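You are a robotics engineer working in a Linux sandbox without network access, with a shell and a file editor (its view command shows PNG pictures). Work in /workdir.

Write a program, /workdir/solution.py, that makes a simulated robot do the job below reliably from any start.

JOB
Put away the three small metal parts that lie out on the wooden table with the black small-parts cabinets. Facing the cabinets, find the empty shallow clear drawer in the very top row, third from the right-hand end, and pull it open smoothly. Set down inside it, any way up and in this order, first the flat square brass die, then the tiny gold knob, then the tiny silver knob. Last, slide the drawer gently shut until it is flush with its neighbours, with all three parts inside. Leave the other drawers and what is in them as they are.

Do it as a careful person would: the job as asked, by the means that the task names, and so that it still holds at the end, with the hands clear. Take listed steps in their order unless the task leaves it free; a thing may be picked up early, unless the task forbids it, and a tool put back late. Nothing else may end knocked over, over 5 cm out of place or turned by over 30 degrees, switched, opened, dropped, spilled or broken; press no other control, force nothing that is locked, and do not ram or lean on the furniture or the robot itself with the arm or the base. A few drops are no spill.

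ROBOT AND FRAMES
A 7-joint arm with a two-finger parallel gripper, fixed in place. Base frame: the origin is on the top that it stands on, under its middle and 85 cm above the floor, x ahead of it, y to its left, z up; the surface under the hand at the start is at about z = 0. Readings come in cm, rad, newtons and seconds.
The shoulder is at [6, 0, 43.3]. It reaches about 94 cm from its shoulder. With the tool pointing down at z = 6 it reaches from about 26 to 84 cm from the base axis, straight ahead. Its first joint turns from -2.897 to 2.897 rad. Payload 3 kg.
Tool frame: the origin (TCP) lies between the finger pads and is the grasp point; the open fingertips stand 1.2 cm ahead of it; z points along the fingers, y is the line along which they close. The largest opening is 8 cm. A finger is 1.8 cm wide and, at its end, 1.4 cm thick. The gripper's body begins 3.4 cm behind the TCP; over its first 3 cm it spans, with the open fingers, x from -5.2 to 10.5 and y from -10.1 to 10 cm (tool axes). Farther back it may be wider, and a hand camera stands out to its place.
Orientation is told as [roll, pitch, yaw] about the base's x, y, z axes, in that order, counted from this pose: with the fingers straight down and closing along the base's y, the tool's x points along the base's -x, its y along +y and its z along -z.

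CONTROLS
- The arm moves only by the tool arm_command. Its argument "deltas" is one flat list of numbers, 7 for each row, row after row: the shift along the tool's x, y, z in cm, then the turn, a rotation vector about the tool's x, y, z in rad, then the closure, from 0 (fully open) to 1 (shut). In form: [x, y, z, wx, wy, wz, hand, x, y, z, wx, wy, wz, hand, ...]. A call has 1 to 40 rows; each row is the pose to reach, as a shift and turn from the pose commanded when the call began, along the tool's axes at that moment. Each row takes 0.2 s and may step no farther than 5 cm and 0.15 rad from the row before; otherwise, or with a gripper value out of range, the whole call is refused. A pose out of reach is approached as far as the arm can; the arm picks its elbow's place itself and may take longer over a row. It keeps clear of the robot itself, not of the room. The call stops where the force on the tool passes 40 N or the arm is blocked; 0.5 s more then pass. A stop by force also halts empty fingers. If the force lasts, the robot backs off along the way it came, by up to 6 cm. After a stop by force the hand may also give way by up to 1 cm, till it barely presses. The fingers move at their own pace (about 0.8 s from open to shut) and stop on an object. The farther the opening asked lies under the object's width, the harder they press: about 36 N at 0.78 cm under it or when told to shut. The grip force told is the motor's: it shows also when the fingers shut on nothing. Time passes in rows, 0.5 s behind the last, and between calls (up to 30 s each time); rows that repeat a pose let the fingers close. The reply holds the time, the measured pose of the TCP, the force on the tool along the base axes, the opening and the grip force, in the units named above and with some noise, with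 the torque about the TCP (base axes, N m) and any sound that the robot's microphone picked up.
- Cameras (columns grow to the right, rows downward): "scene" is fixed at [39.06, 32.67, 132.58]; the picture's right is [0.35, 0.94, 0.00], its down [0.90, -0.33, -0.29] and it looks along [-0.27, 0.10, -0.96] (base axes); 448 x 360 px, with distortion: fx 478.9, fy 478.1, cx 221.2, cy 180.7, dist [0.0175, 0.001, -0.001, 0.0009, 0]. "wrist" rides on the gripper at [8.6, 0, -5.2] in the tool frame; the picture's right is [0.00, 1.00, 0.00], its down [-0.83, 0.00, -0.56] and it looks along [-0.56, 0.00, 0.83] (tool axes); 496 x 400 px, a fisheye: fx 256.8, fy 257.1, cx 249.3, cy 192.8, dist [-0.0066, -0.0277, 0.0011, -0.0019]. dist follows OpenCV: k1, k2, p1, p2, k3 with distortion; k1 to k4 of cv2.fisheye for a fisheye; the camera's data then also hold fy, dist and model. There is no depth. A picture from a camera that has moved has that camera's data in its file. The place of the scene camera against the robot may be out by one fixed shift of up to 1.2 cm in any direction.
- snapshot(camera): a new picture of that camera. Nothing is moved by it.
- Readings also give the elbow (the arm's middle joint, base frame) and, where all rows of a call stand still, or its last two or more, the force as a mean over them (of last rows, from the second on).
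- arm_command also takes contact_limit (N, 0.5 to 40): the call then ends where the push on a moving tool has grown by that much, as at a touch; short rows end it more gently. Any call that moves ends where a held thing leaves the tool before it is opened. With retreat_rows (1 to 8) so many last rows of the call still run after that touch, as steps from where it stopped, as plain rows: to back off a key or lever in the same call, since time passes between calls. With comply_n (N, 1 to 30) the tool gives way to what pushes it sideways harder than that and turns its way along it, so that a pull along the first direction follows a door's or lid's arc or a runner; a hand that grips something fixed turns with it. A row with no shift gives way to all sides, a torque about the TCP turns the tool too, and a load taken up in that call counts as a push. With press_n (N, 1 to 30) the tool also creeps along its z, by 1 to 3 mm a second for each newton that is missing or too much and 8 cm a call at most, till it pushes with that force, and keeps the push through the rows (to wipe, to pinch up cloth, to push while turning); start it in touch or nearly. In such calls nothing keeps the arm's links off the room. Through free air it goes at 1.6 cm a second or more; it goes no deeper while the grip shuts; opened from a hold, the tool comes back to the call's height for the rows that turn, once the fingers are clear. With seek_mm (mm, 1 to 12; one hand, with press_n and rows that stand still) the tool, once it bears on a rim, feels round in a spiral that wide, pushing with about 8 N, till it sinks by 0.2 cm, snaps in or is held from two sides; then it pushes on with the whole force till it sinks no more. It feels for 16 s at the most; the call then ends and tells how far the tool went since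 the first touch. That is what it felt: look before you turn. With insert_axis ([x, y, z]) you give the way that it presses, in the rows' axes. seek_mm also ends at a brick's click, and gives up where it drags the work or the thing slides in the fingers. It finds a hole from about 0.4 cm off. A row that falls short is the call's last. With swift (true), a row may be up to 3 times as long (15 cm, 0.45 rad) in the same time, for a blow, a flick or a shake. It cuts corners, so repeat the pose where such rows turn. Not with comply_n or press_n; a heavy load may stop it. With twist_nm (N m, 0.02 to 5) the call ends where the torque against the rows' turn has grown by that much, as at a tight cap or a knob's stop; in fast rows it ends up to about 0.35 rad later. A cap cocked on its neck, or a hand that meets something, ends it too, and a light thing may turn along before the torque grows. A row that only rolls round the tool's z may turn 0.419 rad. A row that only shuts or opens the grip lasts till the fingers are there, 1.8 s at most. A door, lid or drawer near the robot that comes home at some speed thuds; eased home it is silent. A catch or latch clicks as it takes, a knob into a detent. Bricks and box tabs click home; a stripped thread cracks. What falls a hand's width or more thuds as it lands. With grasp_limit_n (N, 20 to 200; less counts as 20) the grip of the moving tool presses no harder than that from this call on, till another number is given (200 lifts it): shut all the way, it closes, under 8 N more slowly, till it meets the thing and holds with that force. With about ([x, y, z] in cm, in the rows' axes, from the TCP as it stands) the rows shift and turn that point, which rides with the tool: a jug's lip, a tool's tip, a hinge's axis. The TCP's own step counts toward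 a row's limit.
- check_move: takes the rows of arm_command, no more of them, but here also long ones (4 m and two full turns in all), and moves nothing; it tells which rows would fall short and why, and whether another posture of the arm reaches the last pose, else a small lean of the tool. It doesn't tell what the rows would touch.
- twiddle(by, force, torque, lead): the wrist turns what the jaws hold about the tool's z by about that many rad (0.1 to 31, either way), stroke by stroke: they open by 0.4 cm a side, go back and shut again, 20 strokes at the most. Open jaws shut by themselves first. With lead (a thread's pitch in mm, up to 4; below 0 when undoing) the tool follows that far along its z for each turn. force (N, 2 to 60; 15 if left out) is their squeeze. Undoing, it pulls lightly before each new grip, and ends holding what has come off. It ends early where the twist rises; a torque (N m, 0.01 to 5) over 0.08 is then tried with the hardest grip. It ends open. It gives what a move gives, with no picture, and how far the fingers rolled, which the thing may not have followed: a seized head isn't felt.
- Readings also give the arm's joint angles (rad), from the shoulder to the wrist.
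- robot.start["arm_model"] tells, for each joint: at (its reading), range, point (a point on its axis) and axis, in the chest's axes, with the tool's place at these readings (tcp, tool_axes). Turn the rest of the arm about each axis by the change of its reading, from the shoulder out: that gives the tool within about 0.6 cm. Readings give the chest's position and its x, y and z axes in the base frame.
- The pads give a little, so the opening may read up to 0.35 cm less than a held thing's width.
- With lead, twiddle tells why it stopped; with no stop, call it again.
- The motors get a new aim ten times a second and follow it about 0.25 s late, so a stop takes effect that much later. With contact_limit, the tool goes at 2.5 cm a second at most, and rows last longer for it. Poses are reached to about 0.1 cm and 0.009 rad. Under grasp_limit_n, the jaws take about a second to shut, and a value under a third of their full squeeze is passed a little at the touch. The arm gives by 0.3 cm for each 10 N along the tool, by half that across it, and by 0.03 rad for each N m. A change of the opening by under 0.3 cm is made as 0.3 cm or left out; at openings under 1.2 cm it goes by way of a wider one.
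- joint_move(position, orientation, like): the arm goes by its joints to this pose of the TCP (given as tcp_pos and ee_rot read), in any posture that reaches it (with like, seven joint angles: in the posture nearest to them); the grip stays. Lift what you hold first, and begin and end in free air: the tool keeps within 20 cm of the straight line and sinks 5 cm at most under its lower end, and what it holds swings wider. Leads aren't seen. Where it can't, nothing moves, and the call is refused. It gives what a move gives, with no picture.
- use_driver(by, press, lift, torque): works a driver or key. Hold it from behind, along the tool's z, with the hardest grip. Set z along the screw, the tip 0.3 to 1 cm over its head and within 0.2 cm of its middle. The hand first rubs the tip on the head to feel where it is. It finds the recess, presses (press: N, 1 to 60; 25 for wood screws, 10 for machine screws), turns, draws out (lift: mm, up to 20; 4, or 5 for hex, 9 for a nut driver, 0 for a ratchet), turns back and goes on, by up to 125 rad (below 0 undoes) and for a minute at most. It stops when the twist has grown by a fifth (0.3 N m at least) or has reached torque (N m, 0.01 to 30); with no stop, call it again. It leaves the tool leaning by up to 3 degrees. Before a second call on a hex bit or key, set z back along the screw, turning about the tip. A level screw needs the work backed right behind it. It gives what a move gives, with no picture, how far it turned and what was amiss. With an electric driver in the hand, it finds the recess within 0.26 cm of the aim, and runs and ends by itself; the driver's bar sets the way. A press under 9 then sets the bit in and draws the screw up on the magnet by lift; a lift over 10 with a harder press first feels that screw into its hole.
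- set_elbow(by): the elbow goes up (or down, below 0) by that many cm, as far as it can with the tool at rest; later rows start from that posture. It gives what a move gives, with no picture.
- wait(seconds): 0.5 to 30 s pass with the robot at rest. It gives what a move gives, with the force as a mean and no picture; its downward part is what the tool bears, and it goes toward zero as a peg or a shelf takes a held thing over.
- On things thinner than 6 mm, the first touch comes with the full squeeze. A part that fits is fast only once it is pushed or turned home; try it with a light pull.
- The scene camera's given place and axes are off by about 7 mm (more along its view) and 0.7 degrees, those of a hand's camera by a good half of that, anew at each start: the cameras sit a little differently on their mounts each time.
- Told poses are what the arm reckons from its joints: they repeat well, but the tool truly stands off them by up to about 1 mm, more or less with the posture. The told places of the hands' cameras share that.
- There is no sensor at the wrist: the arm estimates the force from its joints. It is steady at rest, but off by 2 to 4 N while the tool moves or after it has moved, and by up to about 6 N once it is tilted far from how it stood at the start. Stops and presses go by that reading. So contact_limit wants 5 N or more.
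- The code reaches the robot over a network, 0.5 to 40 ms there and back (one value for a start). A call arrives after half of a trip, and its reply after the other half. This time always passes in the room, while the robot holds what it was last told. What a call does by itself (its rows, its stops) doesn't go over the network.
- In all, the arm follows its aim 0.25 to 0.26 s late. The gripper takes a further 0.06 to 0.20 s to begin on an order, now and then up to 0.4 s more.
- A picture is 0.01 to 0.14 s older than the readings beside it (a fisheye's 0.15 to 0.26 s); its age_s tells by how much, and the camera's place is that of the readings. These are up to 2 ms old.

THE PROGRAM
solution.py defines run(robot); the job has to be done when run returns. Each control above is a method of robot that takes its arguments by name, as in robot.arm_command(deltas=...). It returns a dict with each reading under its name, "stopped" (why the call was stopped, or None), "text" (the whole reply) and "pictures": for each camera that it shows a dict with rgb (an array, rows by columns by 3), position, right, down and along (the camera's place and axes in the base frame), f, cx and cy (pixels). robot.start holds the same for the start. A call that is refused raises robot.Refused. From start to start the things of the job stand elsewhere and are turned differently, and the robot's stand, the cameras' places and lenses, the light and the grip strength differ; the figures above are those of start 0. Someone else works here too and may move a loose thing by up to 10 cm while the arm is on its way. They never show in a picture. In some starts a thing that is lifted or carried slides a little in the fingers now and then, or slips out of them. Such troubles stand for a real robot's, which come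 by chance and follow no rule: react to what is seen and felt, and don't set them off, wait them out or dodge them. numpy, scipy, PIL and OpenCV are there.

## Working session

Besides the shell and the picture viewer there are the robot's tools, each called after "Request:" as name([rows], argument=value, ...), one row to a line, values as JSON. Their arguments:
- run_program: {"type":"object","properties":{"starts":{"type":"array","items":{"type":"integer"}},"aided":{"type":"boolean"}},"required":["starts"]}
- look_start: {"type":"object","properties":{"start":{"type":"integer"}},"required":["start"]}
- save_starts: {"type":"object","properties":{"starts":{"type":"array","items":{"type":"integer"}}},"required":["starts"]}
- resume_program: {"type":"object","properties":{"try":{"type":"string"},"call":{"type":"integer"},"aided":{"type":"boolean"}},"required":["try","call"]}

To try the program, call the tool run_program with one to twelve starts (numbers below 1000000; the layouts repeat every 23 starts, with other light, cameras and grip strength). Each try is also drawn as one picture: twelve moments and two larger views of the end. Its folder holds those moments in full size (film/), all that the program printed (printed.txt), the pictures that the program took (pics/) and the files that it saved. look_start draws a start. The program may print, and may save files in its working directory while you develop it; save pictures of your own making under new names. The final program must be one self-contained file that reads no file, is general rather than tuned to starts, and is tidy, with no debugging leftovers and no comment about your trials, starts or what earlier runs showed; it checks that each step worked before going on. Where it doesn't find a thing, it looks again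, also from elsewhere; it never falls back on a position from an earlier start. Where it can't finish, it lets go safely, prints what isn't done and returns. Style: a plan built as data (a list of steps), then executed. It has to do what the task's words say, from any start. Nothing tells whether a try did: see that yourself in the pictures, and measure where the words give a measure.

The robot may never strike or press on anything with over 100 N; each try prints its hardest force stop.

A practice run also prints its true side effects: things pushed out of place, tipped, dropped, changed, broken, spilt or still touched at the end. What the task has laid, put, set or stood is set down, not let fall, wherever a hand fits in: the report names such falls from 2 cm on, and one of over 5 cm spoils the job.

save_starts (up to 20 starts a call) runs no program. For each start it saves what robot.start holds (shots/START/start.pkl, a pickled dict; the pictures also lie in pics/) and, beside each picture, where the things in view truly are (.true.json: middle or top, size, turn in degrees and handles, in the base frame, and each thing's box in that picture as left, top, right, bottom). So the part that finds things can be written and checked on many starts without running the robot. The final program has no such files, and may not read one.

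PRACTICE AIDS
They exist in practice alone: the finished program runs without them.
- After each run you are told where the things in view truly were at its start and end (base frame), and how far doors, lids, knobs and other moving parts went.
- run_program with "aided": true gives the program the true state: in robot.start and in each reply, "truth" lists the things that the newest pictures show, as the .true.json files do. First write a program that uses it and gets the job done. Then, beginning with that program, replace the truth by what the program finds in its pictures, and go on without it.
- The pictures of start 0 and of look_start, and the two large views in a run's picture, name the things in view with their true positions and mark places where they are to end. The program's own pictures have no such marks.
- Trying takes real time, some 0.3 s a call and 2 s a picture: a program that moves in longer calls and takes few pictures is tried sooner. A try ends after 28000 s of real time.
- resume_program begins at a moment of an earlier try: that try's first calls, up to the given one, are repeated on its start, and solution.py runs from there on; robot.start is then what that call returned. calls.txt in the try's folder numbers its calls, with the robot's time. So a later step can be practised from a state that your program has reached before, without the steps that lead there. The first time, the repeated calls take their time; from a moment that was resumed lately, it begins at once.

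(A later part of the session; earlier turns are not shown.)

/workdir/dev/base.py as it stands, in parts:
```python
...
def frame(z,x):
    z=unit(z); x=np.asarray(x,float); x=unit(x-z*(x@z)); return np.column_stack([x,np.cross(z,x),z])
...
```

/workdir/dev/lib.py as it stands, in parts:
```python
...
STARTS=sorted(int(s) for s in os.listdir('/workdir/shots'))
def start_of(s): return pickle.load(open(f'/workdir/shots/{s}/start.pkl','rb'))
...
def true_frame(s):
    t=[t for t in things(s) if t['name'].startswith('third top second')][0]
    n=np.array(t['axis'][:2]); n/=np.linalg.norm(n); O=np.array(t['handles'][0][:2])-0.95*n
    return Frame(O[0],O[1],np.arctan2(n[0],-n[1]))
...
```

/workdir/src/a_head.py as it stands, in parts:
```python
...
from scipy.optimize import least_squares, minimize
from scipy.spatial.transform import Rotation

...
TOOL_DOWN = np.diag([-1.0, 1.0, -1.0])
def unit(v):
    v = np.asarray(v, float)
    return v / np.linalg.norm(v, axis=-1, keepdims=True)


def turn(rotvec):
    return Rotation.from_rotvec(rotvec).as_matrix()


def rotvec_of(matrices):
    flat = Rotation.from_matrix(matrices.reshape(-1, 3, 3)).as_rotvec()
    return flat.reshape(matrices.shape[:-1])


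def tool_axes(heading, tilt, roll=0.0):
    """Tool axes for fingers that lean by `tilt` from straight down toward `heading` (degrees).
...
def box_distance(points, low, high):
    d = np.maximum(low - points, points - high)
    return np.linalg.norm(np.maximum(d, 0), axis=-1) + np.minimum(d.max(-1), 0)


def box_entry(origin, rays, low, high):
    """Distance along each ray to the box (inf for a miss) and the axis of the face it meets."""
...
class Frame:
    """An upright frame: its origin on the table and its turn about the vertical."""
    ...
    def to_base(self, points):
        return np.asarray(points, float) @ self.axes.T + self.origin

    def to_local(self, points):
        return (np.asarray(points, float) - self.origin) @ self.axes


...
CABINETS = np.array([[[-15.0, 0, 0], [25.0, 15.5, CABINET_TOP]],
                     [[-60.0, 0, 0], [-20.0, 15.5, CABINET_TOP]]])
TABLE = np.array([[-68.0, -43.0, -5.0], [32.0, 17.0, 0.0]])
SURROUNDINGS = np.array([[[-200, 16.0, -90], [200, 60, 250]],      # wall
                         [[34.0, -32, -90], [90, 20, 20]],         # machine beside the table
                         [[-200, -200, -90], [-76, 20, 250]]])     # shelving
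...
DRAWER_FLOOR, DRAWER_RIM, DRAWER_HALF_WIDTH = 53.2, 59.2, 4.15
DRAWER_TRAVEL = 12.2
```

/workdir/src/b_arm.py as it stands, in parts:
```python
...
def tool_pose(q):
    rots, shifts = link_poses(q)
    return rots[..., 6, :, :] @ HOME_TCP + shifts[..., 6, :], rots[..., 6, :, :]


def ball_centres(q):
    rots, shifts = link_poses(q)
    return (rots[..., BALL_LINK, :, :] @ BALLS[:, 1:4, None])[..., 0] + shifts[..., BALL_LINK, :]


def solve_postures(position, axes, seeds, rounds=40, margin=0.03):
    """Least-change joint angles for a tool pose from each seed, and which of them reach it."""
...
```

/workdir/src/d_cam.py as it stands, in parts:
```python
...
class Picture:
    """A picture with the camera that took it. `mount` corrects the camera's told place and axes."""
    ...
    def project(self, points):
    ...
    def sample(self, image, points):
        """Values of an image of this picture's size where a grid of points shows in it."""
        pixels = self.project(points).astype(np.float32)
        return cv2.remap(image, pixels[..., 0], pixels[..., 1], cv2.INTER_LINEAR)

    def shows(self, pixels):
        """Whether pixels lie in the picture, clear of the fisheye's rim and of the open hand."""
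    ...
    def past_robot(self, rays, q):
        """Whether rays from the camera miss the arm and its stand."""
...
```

```bash
cd /workdir && cat > src/e_cabinet.py <<'E'


# ---------------------------------------------------------------- finding the cabinets

# Odds of a dark, a wooden and a grey pixel on: the background, the table, a cabinet's shell, its front.
SURFACE_ODDS = np.log([[0.15, 0.08, 0.77], [0.05, 0.87, 0.08], [0.92, 0.03, 0.05], [0.20, 0.10, 0.70]])


def sorted_pixels(picture, q):
    """Rays of a spread of pixels off the robot, and whether each is dark (0), wooden (1) or grey (2)."""
    height, width = picture.rgb.shape[:2]
    pixels = np.stack(np.meshgrid(np.arange(4, width, 5), np.arange(4, height, 5)), -1).reshape(-1, 2)
    pixels = pixels[picture.shows(pixels)]
    rays = picture.rays(pixels)
    free = picture.past_robot(rays, q)
    pixels, rays = pixels[free], rays[free]
    colour = cv2.blur(picture.rgb.astype(np.float32), (5, 5))[pixels[:, 1], pixels[:, 0]] + 4
    light = colour.mean(1) / np.percentile(colour.mean(1), 85)
    warmth = np.log(colour[:, 0] / colour[:, 2])
    wooden = warmth > np.percentile(warmth[light > 0.6], 15) + 0.2
    return rays, np.where(light < 0.27, 0, np.where(wooden, 1, 2))


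def locate_roughly(views):
    """The cabinet frame that explains the pictures best, and how much better than no furniture."""
    rng = np.random.default_rng(0)
    samples = []
    for picture, q in views:
        rays, kinds = sorted_pixels(picture, q)
        order = rng.permutation(len(kinds))
        gain = (SURFACE_ODDS - SURFACE_ODDS[0])[:, kinds[order]]
        samples.append((picture.position, rays[order].astype(np.float32), gain))

    def fit(yaw, stands, count):
        """Mean gain in odds for each place of the robot's base in the cabinet frame."""
        axes, total = turn([0, 0, yaw]), 0
        for position, rays, gain in samples:
            origin = (position @ axes + np.c_[stands, np.zeros(len(stands))])[:, None]
            local = rays[:count] @ axes
            surface = np.isfinite(box_entry(origin, local, TABLE[0] * (1, 1, 0.1), TABLE[1])[0]).astype(int)
            nearest = np.inf
            for box in CABINETS:
                distance, face = box_entry(origin, local, *box)
                surface = np.where(distance < nearest, 2 + (face == 1), surface)
                nearest = np.minimum(nearest, distance)
            total = total + gain[surface, np.arange(len(local))].mean(1)
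        return total / len(samples)

    stands = np.array(list(itertools.product(np.arange(-65, 31, 5.0), np.arange(-42, -17, 8.0))))
    trials = []
    for yaw in np.arange(0, 2 * np.pi, 0.13):
        gains = fit(yaw, stands, 500)
        trials.append((gains.max(), *stands[gains.argmax()], yaw * 40))
    fits = [minimize(lambda x: -fit(x[2] / 40, x[None, :2], 6000)[0], guess[1:], method="Nelder-Mead",
                     options={"initial_simplex": guess[1:] + 3 * np.eye(4, 3), "xatol": 0.1, "fatol": 1e-3})
            for guess in sorted(trials)[-3:]]
    best = min(fits, key=lambda result: result.fun)
    yaw = best.x[2] / 40
    x, y, _ = -turn([0, 0, yaw]) @ (*best.x[:2], 0)
    return Frame(x, y, yaw), -best.fun
E
cat > /tmp/t1.py <<'E'
import sys,time; sys.path.insert(0,'/workdir/dev')
from lib import *
for s in STARTS:
    st=start_of(s); F=true_frame(s); t=time.time()
    V=[(Picture(st['pictures'][c]),st['joint angles']) for c in('scene','wrist')]
    o=f'{s}'
    for v in (V,V[:1],V[1:]):
        E,g=locate_roughly(v)
        o+=f' | {F.to_local(E.origin)[:2]} {(E.heading-F.heading+180)%360-180:.1f} g={g:.2f}'
    print(o,round(time.time()-t,1),flush=True)
E
OMP_NUM_THREADS=1 python3 /tmp/t1.py
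```

```text
0 | [-0.5   0.65] 2.0 g=0.94 | [-0.92  1.21] 0.4 g=0.89 | [-0.54 -0.4 ] -0.7 g=1.05 4.0
1 | [-2.14  0.55] 0.3 g=0.73 | [-2.29  0.26] 0.4 g=0.81 | [0.07 0.52] 0.6 g=0.70 3.8
2 | [-0.62  0.11] 0.1 g=0.86 | [-0.95  0.47] -0.2 g=0.87 | [-0.61 -0.2 ] -0.6 g=0.88 3.9
3 | [-0.43 -0.14] 0.1 g=0.69 | [-0.44 -0.12] 0.1 g=1.05 | [-0.35 -0.95] -0.9 g=0.34 3.9
4 | [-0.95 -0.41] 1.1 g=0.26 | [-1.45 -0.65] -0.0 g=0.31 | [ 0.11 -0.35] 0.1 g=0.23 3.9
5 | [0.44 0.47] -0.2 g=0.79 | [-0.29  0.49] -0.3 g=1.16 | [0.44 0.23] 0.1 g=0.41 3.8
6 | [-0.45  0.24] -0.1 g=0.53 | [ 0.55 -1.88] -1.4 g=0.39 | [-0.22  0.32] -1.0 g=0.70 3.9
7 | [-0.72 -0.26] -0.9 g=0.67 | [ 2.23 -1.2 ] -0.3 g=0.49 | [-0.75 -0.25] -1.2 g=0.89 3.9
8 | [-1.5   0.71] 0.0 g=0.66 | [-1.63  0.72] -0.9 g=1.09 | [-0.28  0.14] 0.4 g=0.25 4.0
9 | [-1.3  -0.09] 0.4 g=1.03 | [-1.5  -0.42] 0.4 g=1.03 | [-1.74  0.67] 1.7 g=1.05 3.6
10 | [-0.49 -1.15] 0.3 g=0.39 | [-1.18 -1.02] -0.4 g=0.41 | [ 0.34 -0.31] 0.0 g=0.38 3.8
11 | [ 1.03 -1.33] 1.7 g=0.30 | [ 1.41 -2.29] 1.6 g=0.43 | [-0.11 -0.04] 0.9 g=0.19 4.0
12 | [-0.28 -0.12] 0.3 g=0.84 | [-0.48 -0.25] -0.1 g=1.17 | [ 0.44 -0.23] 0.5 g=0.52 3.6
13 | [-0.3   0.23] 0.1 g=0.95 | [-0.68  0.3 ] 0.8 g=0.95 | [0.24 0.19] -0.3 g=0.97 3.8
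14 | [-0.42  0.99] 0.8 g=0.91 | [-1.1   1.64] 0.5 g=1.04 | [-0.29  0.32] 0.5 g=0.85 3.6
15 | [1.14 0.04] 0.4 g=0.63 | [ 1.04 -0.27] 0.7 g=1.00 | [-0.88  0.35] -0.3 g=0.27 3.9
16 | [-0.   -0.88] 0.4 g=0.65 | [-0.14 -0.92] 0.5 g=1.06 | [-0.22 -0.09] -0.2 g=0.25 4.0
17 | [-0.27  0.31] 1.1 g=0.91 | [-0.26  0.7 ] 0.0 g=1.10 | [-0.61  0.03] 0.5 g=0.74 3.9
18 | [ 3.19 -1.77] 3.8 g=0.25 | [ 3.83 -3.69] 2.9 g=0.24 | [-1.   -0.15] -1.0 g=0.32 4.4
19 | [ 0.2  -0.07] 0.1 g=0.60 | [-2.04  0.77] 0.0 g=0.48 | [ 0.36 -0.09] -0.2 g=0.74 4.3
20 | [-0.31  0.31] 0.8 g=0.73 | [0.07 0.76] 0.8 g=0.43 | [-0.4   0.23] 0.5 g=1.04 4.2
21 | [-0.74  0.52] 0.7 g=0.60 | [-0.7   0.61] 0.5 g=0.93 | [-0.49  0.2 ] 0.3 g=0.27 4.4
22 | [-0.32  2.42] -0.1 g=0.61 | [-0.31  2.35] 0.3 g=0.95 | [-0.56  0.29] -1.6 g=0.31 4.4
23 | [0.05 1.47] -0.4 g=0.41 | [-0.65  2.84] 0.4 g=0.48 | [-0.41 -0.09] 0.6 g=0.37 3.8
24 | [-0.42  0.78] 0.7 g=0.47 | [0.46 0.44] 5.6 g=0.40 | [-0.29  0.73] 0.2 g=0.55 3.7
25 | [0.05 0.3 ] 0.2 g=0.49 | [ 0.94 -0.1 ] -0.1 g=0.48 | [0.53 0.31] 0.2 g=0.51 3.9
26 | [-0.72 -0.03] -1.4 g=0.70 | [-0.93  0.44] -0.8 g=0.93 | [-0.18 -0.29] -0.3 g=0.49 3.8
27 | [-0.5   0.28] 0.8 g=0.69 | [ 0.01 -1.1 ] 0.0 g=0.49 | [-0.73  0.46] 0.0 g=0.91 3.6
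29 | [0.32 0.  ] 0.3 g=0.58 | [ 0.41 -1.44] -0.2 g=0.77 | [1.36 0.79] -0.9 g=0.46 3.7
30 | [-0.06  0.21] 2.1 g=0.66 | [0.45 0.28] 4.1 g=0.33 | [-0.16  0.25] 1.7 g=1.00 4.1
33 | [-1.2 -0.9] 0.9 g=0.35 | [-1.15 -1.56] 0.3 g=0.37 | [0.44 0.02] 0.4 g=0.34 4.3
42 | [0.09 0.2 ] 0.1 g=0.86 | [-0.1  -0.26] 0.3 g=0.77 | [0.03 0.24] -0.4 g=0.96 4.0
43 | [-0.33  0.25] 0.7 g=0.71 | [-0.34 -0.34] 0.9 g=0.71 | [-0.46  0.43] -0.6 g=0.74 3.9
48 | [-0.79  0.01] -0.6 g=0.48 | [-1.05  1.  ] 0.2 g=0.48 | [-0.72 -0.02] -0.7 g=0.50 4.4
56 | [ 2.45 -0.23] -1.0 g=0.40 | [ 3.33 -0.64] -0.3 g=0.42 | [ 0.18 -0.16] -0.3 g=0.39 4.0
66 | [-1.41  0.16] 1.2 g=0.77 | [-1.63 -1.24] 1.3 g=0.73 | [0.08 0.39] 0.1 g=0.87 4.0
71 | [-1.13  0.36] 0.9 g=0.87 | [-0.5   0.12] 1.2 g=0.92 | [-0.94  0.69] -0.4 g=0.82 3.9
79 | [0.5  0.43] -0.4 g=0.35 | [0.26 2.01] 0.8 g=0.31 | [-0.49  0.16] 0.8 g=0.40 4.1
89 | [ 0.04 -0.23] -0.0 g=0.53 | [-3.98  0.04] -0.0 g=0.31 | [ 0.2  -0.25] -0.7 g=0.82 3.8
```

```bash
cd /workdir && python3 - <<'E'
import re
p='src/a_head.py'; s=open(p).read()
s=s.replace("from scipy.spatial.transform import Rotation","from scipy.sparse.csgraph import dijkstra\nfrom scipy.spatial.transform import Rotation")
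open(p,'w').write(s)
E
cat > src/c_plan.py <<'E'


# ---------------------------------------------------------------- planning

JOINT_WEIGHT = np.array([1.5, 1.5, 1.2, 1.2, 0.7, 0.7, 0.5])
LINK_GAP = BALL_LINK[None] - BALL_LINK[:, None]
SELF_PAIRS = np.nonzero((LINK_GAP >= 4) | ((BALL_LINK[:, None] == 4) & (BALL_RADIUS < 2.45)[None]))


class Planner:
    """Finds postures and joint-space routes that keep the arm off the room and off itself."""

    def __init__(self, cabinet):
        self.cabinet = cabinet
        self.drawer_out = False
        self.carrying = False
        self.margin = 4.0
        self.rng = np.random.default_rng(1)

    def boxes(self):
        drawer = [[[-4.6, -DRAWER_TRAVEL - 2, DRAWER_FLOOR - 0.6], [4.6, 0, DRAWER_RIM + 0.3]]]
        return np.concatenate([CABINETS, [TABLE + [[0, 0, 0], [0, 0, 2.3]]], SURROUNDINGS]
                              + [drawer] * self.drawer_out)

    def clearance(self, q, with_hand=True):
        """The least gap of each posture. Without the hand, only the arm's links count."""
        centres = ball_centres(q)
        boxes = self.boxes()
        local = self.cabinet.to_local(centres)
        gap = box_distance(local[..., None, :], boxes[:, 0], boxes[:, 1]).min(-1)
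        stand = box_distance(centres, *PLATE)
        for x, y, radius, top in POSTS:
            side = np.hypot(centres[..., 0] - x, centres[..., 1] - y) - radius
            stand = np.minimum(stand, np.maximum(side, centres[..., 2] - top))
        gap = np.minimum(gap, np.where(BALL_LINK > 2, stand, np.inf)) - BALL_RADIUS
        a, b = SELF_PAIRS
        own = np.linalg.norm(centres[..., a, :] - centres[..., b, :], axis=-1) - BALL_RADIUS[a] - BALL_RADIUS[b]
        if not with_hand:
            gap, own = gap[..., ARM_BALLS], own[..., ARM_BALLS[b]]
        return np.minimum(gap.min(-1), own.min(-1) + max(self.margin - 2, 0))

    def room(self, q):
        """Clearance on a journey; a carried part also has to stay over the table."""
        gap = self.clearance(q)
        if self.carrying:
            tcp = self.cabinet.to_local(tool_pose(q)[0])[..., :2]
            gap = np.minimum(gap, -0.4 * box_distance(tcp, TABLE[0, :2], TABLE[1, :2]))
        return gap

    def postures(self, poses, now, hand_gap=0.5):
        """Postures at the first pose from which the arm can glide through the others, as (cost, q)."""
        seeds = np.vstack([now, now + self.rng.normal(0, 0.5, (15, 7)),
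                           self.rng.uniform(JOINT_LOW, JOINT_HIGH, (32, 7))])
        first, ok = solve_postures(*poses[0], seeds, margin=0.25)
        if ok.sum() < 4:
            first, ok = solve_postures(*poses[0], np.vstack([first, seeds]), margin=0.1)
        first = first[ok]
        first = first[self.clearance(first) > hand_gap]
        if not len(first):
            return []
        q, gap, worst_step = first, self.clearance(first, False), np.zeros(len(first))
        slack = np.minimum(q - JOINT_LOW, JOINT_HIGH - q).min(1)
        for begin, end in zip(poses, poses[1:]):
            for pose in poses_between(begin, end, 2.0, 0.12):
                following, ok = solve_postures(*pose, q, rounds=8)
                worst_step = np.maximum(worst_step, abs(following - q).max(1))
                q = following
                gap = np.where(ok, np.minimum(gap, self.clearance(q, False)), -1)
                slack = np.minimum(slack, np.minimum(q - JOINT_LOW, JOINT_HIGH - q).min(1))
        cost = (0.35 * np.linalg.norm((first - now) * JOINT_WEIGHT, axis=1) + 2 * worst_step
                + 0.4 * np.maximum(4 - gap, 0) + 6 * np.maximum(0.25 - slack, 0))
        good = (gap > 0.8) & (slack > 0.05) & (worst_step < 0.35)
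        return sorted(zip(cost[good], first[good]), key=lambda item: item[0])

    def route(self, start, goal):
        """Postures to pass on the way to the goal, or None. The margin tapers toward tight ends."""
        ends = np.array([start, goal])
        end_gaps = self.room(ends) - 0.3

        def safe(q):
            away = np.linalg.norm((q[:, None] - ends) * JOINT_WEIGHT, axis=2)
            return self.room(q) >= np.minimum(self.margin, (end_gaps + 4 * away).min(1))

        def passable(a, b):
            return safe(np.linspace(a, b, int(np.linalg.norm((b - a) * JOINT_WEIGHT) / 0.05) + 2)).all()

        if passable(start, goal):
            return [goal]
        for spread in (0.25, 0.5, 0.9):
            nodes = start + self.rng.random((600, 1)) * (goal - start) + self.rng.normal(0, spread, (600, 7))
            nodes = np.clip(nodes, JOINT_LOW + 0.15, JOINT_HIGH - 0.15)
            nodes = np.vstack([ends, nodes[safe(nodes)][:120]])
            length = np.linalg.norm((nodes[:, None] - nodes) * JOINT_WEIGHT, axis=2)
            length = length ** 1.3 + 0.3
            known = set()
            for _ in range(250):
                total, before = dijkstra(length, indices=0, return_predecessors=True)
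                if np.isinf(total[1]):
                    break
                path = [1]
                while path[0]:
                    path.insert(0, before[path[0]])
                for a, b in zip(path, path[1:]):
                    if (a, b) not in known and not passable(nodes[a], nodes[b]):
                        length[a, b] = length[b, a] = np.inf
                        break
                    known.add((a, b))
                else:
                    route = [start]
                    while len(path) > 1:
                        far = next(i for i in range(len(path) - 1, 0, -1)
                                   if i == 1 or passable(route[-1], nodes[path[i]]))
                        path = path[far:]
                        route.append(nodes[path[0]])
                    return route[1:]
        return None


def poses_between(begin, end, step, angle):
    (p0, r0), (p1, r1) = begin, end
    rotvec = rotvec_of(r0.T @ r1)
    count = int(max(np.linalg.norm(p1 - p0) / step, np.linalg.norm(rotvec) / angle)) + 1
    return [(p0 + t * (p1 - p0), r0 @ turn(t * rotvec)) for t in np.arange(1, count + 1) / count]


# ---------------------------------------------------------------- moving

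class Arm:
    """The robot's controls in terms of base-frame poses, with the latest readings."""

    def __init__(self, robot):
        self.robot = robot
        self.planner = None
        self.note(robot.start)
        self.closure = float(np.clip(1 - self.width / 8, 0, 1))

    def note(self, reply):
        self.position = np.array(reply["tcp_pos"], float)
        self.axes = Rotation.from_euler("xyz", reply["ee_rot"]).as_matrix() @ TOOL_DOWN
        self.q = np.array(reply["joint angles"], float)
        self.width = reply["width"]
        self.force = np.array(reply["ft_force"], float)
        self.stopped = reply.get("stopped")

    def rest(self, seconds=0.5):
        self.note(self.robot.wait(seconds=seconds))

    def snapshot(self, camera="wrist"):
        self.rest()
        return self.robot.snapshot(camera=camera)["pictures"][camera]

    def glide(self, position, axes=None, speed=6.0, eased=False, **options):
        """Move the tool in a straight line at `speed` cm/s. Tells whether it arrived."""
        axes = self.axes if axes is None else axes
        shift, rotvec = (position - self.position) @ self.axes, rotvec_of(self.axes.T @ axes)
        rows = max(np.linalg.norm(shift) / (0.2 * speed), np.linalg.norm(rotvec) / 0.07) * (1.5 if eased else 1)
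        count = min(int(rows) + 1, 40)
        share = np.arange(1, count + 1) / count
        if eased:
            share = share ** 2 * (3 - 2 * share)
        deltas = np.c_[share[:, None] * np.r_[shift, rotvec], np.full(count, self.closure)]
        self.note(self.robot.arm_command(deltas=deltas.ravel().tolist(), **options))
        return not self.stopped and np.linalg.norm(self.position - position) < 0.4

    def set_fingers(self, opening, **options):
        self.closure = float(np.clip(1 - opening / 8, 0, 1))
        self.note(self.robot.arm_command(deltas=([0.0] * 6 + [self.closure]) * 2, **options))

    def hop(self, q):
        position, axes = tool_pose(q)
        angles = Rotation.from_matrix(axes @ TOOL_DOWN).as_euler("xyz")
        try:
            self.note(self.robot.joint_move(position=position.tolist(), orientation=angles.tolist(),
                                            like=q.tolist()))
        except self.robot.Refused:
            return False
        return not self.stopped and abs(self.q - q).max() < 0.15

    def travel(self, goal):
        """Go to a posture through free air, in short joint moves. Tells whether it arrived."""
        width = self.width
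        for _ in range(3):
            route = self.planner.route(self.q, goal)
            if route is None:
                return False
            hops = [q for a, b in zip([self.q] + route, route)
                    for q in np.linspace(a, b, int(abs((b - a) * JOINT_WEIGHT).max() / 0.8) + 2)[1:]]
            for q in hops:
                arrived = self.hop(q)
                if self.planner.carrying and self.width < 0.6 * width:
                    return False
                if not arrived:
                    break
            else:
                return True
        return False

    def take_up(self, options, hand_gap=0.5):
        """Go to the first pose of the cheapest feasible option, each being (cost, poses, tag).

        Returns that option's poses and tag, or None if none can be reached.
        """
        choices = []
        for extra, poses, tag in sorted(options, key=lambda option: option[0]):
            if choices and extra + 0.5 > choices[0][0]:
                break
            choices += [(extra + cost, q, poses, tag)
                        for cost, q in self.planner.postures(poses, self.q, hand_gap)[:3]]
            choices.sort(key=lambda choice: choice[0])
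        width = self.width
        for _, q, poses, tag in choices[:6]:
            if self.travel(q):
                return poses, tag
            if self.planner.carrying and self.width < 0.6 * width:
                break
        return None
E
cat >> src/d_cam.py <<'E'


HAND_CAMERA = np.array([8.6, -0.1, -5.2])
HAND_CAMERA_AXES = np.array([[0, 1, 0], [-0.829, 0, -0.559], [-0.559, 0, 0.829]])


def viewpoint(eye, target, upward):
    """The tool pose that puts the hand camera at `eye`, facing `target`, with `upward` at the top."""
    along = unit(target - eye)
    right = unit(np.cross(along, upward))
    axes = np.array([right, np.cross(along, right), along]).T @ unit(HAND_CAMERA_AXES)
    return eye - axes @ HAND_CAMERA, axes
E
cat > /tmp/t2.py <<'E'
import sys,time; sys.path.insert(0,'/workdir/dev')
from lib import *
st=start_of(3); F=true_frame(3); P=Planner(F)
q=np.array(st['joint angles'])
c=ball_centres(q); a,b=SELF_PAIRS
own=np.linalg.norm(c[a]-c[b],axis=1)-BALL_RADIUS[a]-BALL_RADIUS[b]; print(len(a),np.sort(own)[:5])
for s in range(23):
    st=start_of(s); F=true_frame(s); P=Planner(F); q=np.array(st['joint angles'])
    o=f'{s} c0={P.clearance(q):.1f} '
    for eye,tg,up in (((2,-26,58),(3,0,40),(0,0,1)),((16,-24,45),(3,0,35),(1,0,0)),((16,-24,45),(3,0,35),(-1,0,0)),((14,-30,36),(12,-18,0),(0,-1,0)),((14,-30,36),(12,-18,0),(-1,0,0)),((-2,-28,36),(-8,-24,0),(-1,0,0))):
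        t=time.time()
        pose=viewpoint(F.to_base(eye),F.to_base(tg),F.axes@up)
        L=P.postures([pose],q,3)
        if not L: o+='| none '; continue
        t1=time.time()-t; r=P.route(q,L[0][1])
        o+=f'| {L[0][0]:.1f} n{len(L)} r{r and len(r)} {t1:.2f} {time.time()-t-t1:.2f}'
        q=L[0][1]; P.margin=2.5
    print(o,flush=True)
E
OMP_NUM_THREADS=1 python3 /tmp/t2.py
```

```text
220 [ 5.84  7.33  7.6   8.9  10.52]
0 c0=0.7 | 0.5 n22 r2 0.02 0.04| 1.3 n4 r1 0.02 0.00| none | 0.8 n23 r1 0.02 0.00| 0.5 n27 r1 0.02 0.00| 0.5 n22 r1 0.02 0.00
1 c0=7.4 | none | 1.6 n36 r1 0.04 0.00| 1.1 n14 r1 0.02 0.00| 0.5 n24 r1 0.02 0.00| 0.3 n23 r1 0.02 0.00| 0.3 n24 r1 0.02 0.00
2 c0=0.4 | 2.2 n20 r2 0.04 0.04| none | 0.8 n31 r1 0.02 0.00| 0.6 n29 r1 0.02 0.00| 0.4 n27 r1 0.02 0.00| 0.3 n23 r1 0.02 0.00
3 c0=7.8 | 0.6 n19 r1 0.02 0.00| 1.2 n12 r1 0.02 0.00| 1.1 n18 r1 0.02 0.00| 0.5 n27 r1 0.02 0.00| 0.3 n26 r1 0.02 0.00| 0.3 n28 r1 0.02 0.00
4 c0=7.6 | none | 2.1 n16 r1 0.04 0.00| 1.1 n16 r1 0.02 0.00| 0.7 n25 r1 0.02 0.00| 0.4 n23 r1 0.02 0.00| 0.3 n26 r1 0.02 0.00
5 c0=7.7 | 0.5 n20 r1 0.02 0.00| 1.4 n11 r1 0.02 0.00| none | 0.8 n19 r1 0.02 0.00| 0.5 n25 r1 0.02 0.00| 0.4 n28 r1 0.02 0.00
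6 c0=7.6 | 2.0 n19 r1 0.04 0.00| none | 0.8 n26 r1 0.02 0.00| 0.6 n22 r1 0.02 0.00| 0.4 n23 r1 0.02 0.00| 0.3 n29 r1 0.02 0.00
7 c0=-0.2 | 2.2 n20 r2 0.04 0.04| none | 0.8 n31 r1 0.02 0.00| 0.6 n29 r1 0.02 0.00| 0.4 n27 r1 0.02 0.00| 0.3 n23 r1 0.02 0.00
8 c0=7.7 | 0.6 n19 r1 0.02 0.00| 1.4 n6 r1 0.02 0.00| 1.4 n17 r1 0.02 0.00| 0.8 n23 r1 0.02 0.00| 0.5 n24 r1 0.02 0.00| 0.3 n26 r1 0.02 0.00
9 c0=5.8 | 1.4 n7 r2 0.02 0.05| 0.8 n5 r1 0.02 0.00| none | 0.7 n27 r1 0.02 0.00| 0.4 n27 r1 0.02 0.00| 0.4 n21 r1 0.02 0.00
10 c0=7.8 | 0.5 n22 r1 0.02 0.00| 1.5 n6 r1 0.02 0.00| none | 0.6 n30 r1 0.02 0.00| 0.5 n27 r1 0.02 0.00| 0.4 n25 r1 0.02 0.00
11 c0=7.5 | 0.7 n19 r1 0.02 0.00| 1.4 n6 r1 0.02 0.00| 1.4 n17 r1 0.02 0.00| 0.8 n23 r1 0.02 0.00| 0.5 n24 r1 0.02 0.00| 0.3 n26 r1 0.02 0.00
12 c0=12.6 | 0.8 n7 r1 0.02 0.00| 1.2 n3 r3 0.02 0.73| 1.0 n20 r1 0.02 0.00| 0.5 n23 r1 0.02 0.00| 0.4 n32 r1 0.02 0.00| 0.3 n27 r1 0.02 0.00
13 c0=4.6 | 1.0 n3 r2 0.02 0.03| 1.3 n1 r3 0.02 0.42| 1.0 n15 r1 0.02 0.00| 0.5 n28 r1 0.02 0.00| 0.4 n30 r1 0.02 0.00| 0.3 n31 r1 0.02 0.00
14 c0=3.6 | 0.7 n19 r2 0.02 0.03| 1.0 n6 r1 0.02 0.00| 1.1 n27 r1 0.02 0.00| 0.6 n28 r1 0.02 0.00| 0.4 n32 r1 0.02 0.00| 0.3 n24 r1 0.02 0.00
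15 c0=7.8 | 0.7 n41 r1 0.04 0.00| 1.3 n12 r1 0.04 0.00| 1.3 n17 r1 0.02 0.00| 0.7 n27 r1 0.02 0.00| 0.5 n24 r1 0.02 0.00| 0.3 n27 r1 0.02 0.00
16 c0=7.5 | 0.5 n22 r1 0.02 0.00| 1.4 n6 r1 0.02 0.00| none | 0.6 n30 r1 0.02 0.00| 0.5 n27 r1 0.02 0.00| 0.4 n25 r1 0.02 0.00
17 c0=7.5 | 0.6 n20 r1 0.02 0.00| 1.3 n11 r1 0.02 0.00| none | 0.9 n22 r1 0.02 0.00| 0.5 n24 r1 0.02 0.00| 0.4 n28 r1 0.02 0.00
18 c0=7.5 | none | none | 0.5 n24 r1 0.02 0.00| 0.6 n23 r1 0.02 0.00| 0.4 n24 r1 0.02 0.00| 0.9 n26 r1 0.02 0.00
19 c0=3.9 | 2.1 n20 r2 0.04 0.04| none | 0.8 n31 r1 0.02 0.00| 0.6 n29 r1 0.02 0.00| 0.4 n27 r1 0.02 0.00| 0.3 n23 r1 0.02 0.00
20 c0=4.5 | 2.2 n20 r3 0.04 0.06| none | 0.8 n31 r1 0.02 0.00| 0.6 n29 r1 0.02 0.00| 0.4 n27 r1 0.02 0.00| 0.3 n23 r1 0.02 0.00
21 c0=7.7 | 0.6 n19 r1 0.02 0.00| 1.3 n6 r1 0.02 0.00| 1.4 n17 r1 0.02 0.00| 0.8 n23 r1 0.02 0.00| 0.5 n24 r1 0.02 0.00| 0.3 n26 r1 0.02 0.00
22 c0=7.8 | 0.8 n40 r1 0.04 0.00| 1.5 n22 r1 0.04 0.00| 1.1 n19 r1 0.02 0.00| 0.5 n26 r1 0.02 0.00| 0.3 n23 r1 0.02 0.00| 0.3 n29 r1 0.02 0.00
```

```bash
cd /workdir && cat > /tmp/t3.py <<'E'
import sys,time; sys.path.insert(0,'/workdir/dev')
from lib import *
seen=set()
for s in range(23):
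    st=start_of(s); F=true_frame(s); P=Planner(F); P.margin=2.5; q=np.array(st['joint angles'])
    key=(round(F.heading),round(F.to_local([0,0,0])[0]))
    if key in seen: continue
    seen.add(key)
    o=f'{s} {key} tab:'
    for pitch in (15,30,45,60):
        R=tool_axes(F.heading+90,90-pitch); g=F.to_base([0,-1.65,56.5]); out=-F.axes[:,1]
        poses=[(g-R[:,2]*6,R),(g,R),(g+out*12.2,R),(g+out*12.2-R[:,2]*5,R)]
        L=P.postures(poses,q,0.5)
        o+=f' {L[0][0]:.1f}/{len(L)}' if L else ' none'
    o+='  put:'
    for h in (0,90,180,270):
        R=tool_axes(F.heading+h,0); g=F.to_base([0,-8,56])
        L=P.postures([(g+UP*10,R),(g,R)],q,0.5)
        o+=f' {L[0][0]:.1f}/{len(L)}' if L else ' none'
    o+='  view:'
    for eye in ((2,-26,58),(8,-20,60),(10,-18,55),(14,-22,55),(6,-16,66)):
        L=P.postures([viewpoint(F.to_base(eye),F.to_base((5,0,42)),UP)],q,3)
        o+=f' {L[0][0]:.1f}/{len(L)}' if L else ' none'
    print(o)
E
OMP_NUM_THREADS=1 python3 /tmp/t3.py
```

```text
0 (45, -50) tab: 0.5/20 0.4/23 0.4/23 0.4/21  put: 0.9/17 1.4/20 0.4/22 0.7/21  view: 0.6/25 0.5/20 0.6/21 0.6/26 0.4/23
1 (-45, -30) tab: 1.6/4 1.1/8 1.5/1 2.0/5  put: 0.6/16 1.1/5 0.4/20 0.4/20  view: 1.5/8 0.6/19 0.6/19 0.5/26 0.7/13
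2 (0, -30) tab: 1.7/18 1.0/20 0.8/20 1.4/19  put: 0.9/13 1.1/8 0.4/21 0.5/21  view: none 0.7/19 0.7/22 0.7/30 0.7/17
3 (0, -40) tab: 0.7/16 0.6/20 0.6/20 0.6/16  put: 0.6/13 1.3/17 0.3/18 0.4/21  view: 0.6/23 0.5/22 0.5/21 0.5/29 0.5/20
4 (45, -30) tab: 1.2/13 0.8/15 0.7/15 1.7/9  put: 0.8/12 1.6/2 0.6/9 0.7/16  view: none 0.6/18 0.6/17 0.5/28 0.6/17
5 (0, -50) tab: 0.6/19 0.5/21 0.5/17 0.5/22  put: 0.6/14 0.8/15 0.3/21 0.4/21  view: 0.5/24 0.4/24 0.5/21 0.5/33 0.4/21
8 (45, -40) tab: 0.7/18 0.7/21 0.7/11 0.6/21  put: 0.9/17 1.5/2 0.4/19 0.5/19  view: 0.7/22 0.5/20 0.5/19 0.5/23 0.5/18
12 (-90, -30) tab: 1.0/4 1.0/5 1.0/1 0.9/13  put: 0.6/23 0.9/11 0.7/16 0.5/18  view: 0.8/10 0.7/14 0.7/15 0.7/21 0.8/12
15 (45, -35) tab: 0.8/17 0.7/17 0.7/10 0.8/15  put: 0.8/15 1.5/2 0.4/19 0.6/21  view: 1.0/43 0.6/20 0.6/20 0.5/28 0.6/18
18 (0, -25) tab: none none 0.8/7 1.4/4  put: 0.8/13 1.0/11 0.3/19 0.4/21  view: none 1.0/21 0.6/22 0.5/29 none
22 (0, -35) tab: 0.8/14 0.8/15 0.8/17 0.7/12  put: 0.8/13 1.4/9 0.4/16 0.5/20  view: 1.1/44 0.6/22 0.6/21 0.5/30 0.6/19
```

```bash
cd /workdir && cat >> src/e_cabinet.py <<'E'


def find_bars(picture, cabinet, reach):
    """Where pieces of the dark bars between the drawers show: (pixel, point on the bar, its direction)."""
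    across, found = np.array([1.0, 0, 0]), []
    pieces = ([((x, 0, z), across, UP, 1.6) for x in UPRIGHT_BARS for z in ROWS]
              + [((x, 0, z), UP, across, 2.8) for z in LEVEL_BARS for x in COLUMNS])
    grey = picture.rgb.astype(np.float32).mean(2)
    eye = cabinet.to_local(picture.position)
    offsets = np.arange(-reach - 1.2, reach + 1.21, 0.05)
    for point, normal, along, half in pieces:
        point = np.array(point)
        grid = cabinet.to_base(point + offsets[:, None] * normal + np.linspace(-half, half, 13)[:, None, None] * along)
        pixels = picture.project(grid)
        if not picture.shows(pixels).all() or np.linalg.norm(pixels[6, 20] - pixels[6, 0]) < 3:
            continue
        profile = picture.sample(grey, grid).mean(0)
        k = 24 + profile[24:-24].argmin()
        sides = [profile[k::-1], profile[k:]]
        light = [np.percentile(side, 80) for side in sides]
        if profile[k] > 0.7 * min(light):
            continue
        edges = []
        for side, level in zip(sides, profile[k] + 0.55 * (np.array(light) - profile[k])):
            i = np.argmax(side > level)
            edges.append(0.05 * np.interp(level, side[i - 1:i + 1], [i - 1, i]))
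        if not 0.5 < sum(edges) < 1.9:
            continue
        offset = offsets[k] + (edges[1] - edges[0]) / 2
        if along is UP:  # the drawers' sides show through their fronts and shift the bar toward the viewer
            offset -= 0.14 * np.tanh((eye[0] - point[0]) / -eye[1] / 0.08)
        found.append((picture.project(cabinet.to_base(point + offset * normal)), point, along))
    return found


def locate_exactly(cabinet, shots, mount):
    """Fit the cabinet frame and the hand camera's mount to the bars seen in several hand pictures.

    Returns both, and the number of bar pieces that agree with the fit.
    """
    x = np.r_[cabinet.pose, mount]
    for reach in (2.0, 1.0, 0.6):
        seen = [(shot, find_bars(Picture(shot, x[3:]), Frame(*x[:3]), reach)) for shot in shots]
        seen = [(shot, *map(np.array, zip(*bars))) for shot, bars in seen if bars]
        if not seen:
            return cabinet, mount, 0

        def misses(x):
            frame, parts = Frame(*x[:3]), []
            for shot, pixels, points, directions in seen:
                picture = Picture(shot, x[3:])
                planes = unit(np.cross(frame.to_base(points) - picture.position, directions @ frame.axes.T))
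                parts.append((planes * picture.rays(pixels)).sum(1) * picture.focal[0])
            return np.concatenate(parts + [x[3:6] * 1.5, x[6:] * 60])

        fit = least_squares(misses, x, loss="soft_l1", f_scale=0.4)
        x = fit.x
    return Frame(*x[:3]), x[3:], int((abs(fit.fun[:-6]) < 0.8).sum())
E
cat > dev/x_survey.py <<'E'


def run(robot):
    arm = Arm(robot)
    views = [(Picture(robot.start["pictures"][c]), arm.q) for c in ("scene", "wrist")]
    F, g = locate_roughly(views)
    arm.planner = P = Planner(F)
    shots = []
    X, Y = F.axes[:, 0], F.axes[:, 1]
    def look(eye, tg, ups):
        r = arm.take_up([(0.3 * i, [viewpoint(F.to_base(eye), F.to_base(tg), u)], i) for i, u in enumerate(ups)], P.margin)
        print(eye, r and r[1], arm.q, arm.stopped)
        if r: shots.append(arm.snapshot()); views.append((Picture(shots[-1]), arm.q))
    look((14, -22, 55), (5, 0, 42), [UP, UP - X])
    F, g = locate_roughly(views[1:])
    P.cabinet = F; P.margin = 2.5
    look((14, -24, 40), (4, 0, 34), [-X, X, UP - X])
    look((16, -30, 34), (14, -20, 0), [-Y, -X - Y, X - Y])
    look((-2, -28, 34), (-8, -22, 0), [-X, -X + Y, -X - Y])
    look((10, -32, 13), (-18, -30, 0), [UP, -UP])
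    F, m, n = locate_exactly(F, shots, np.zeros(6))
    print("FIT", F.pose, m, n)
    import pickle
    pickle.dump((shots, [v[1] for v in views[2:]], F.pose, m), open("survey.pkl", "wb"))
E
cat src/*.py dev/x_survey.py > solution.py
```

```text
(no output)
```

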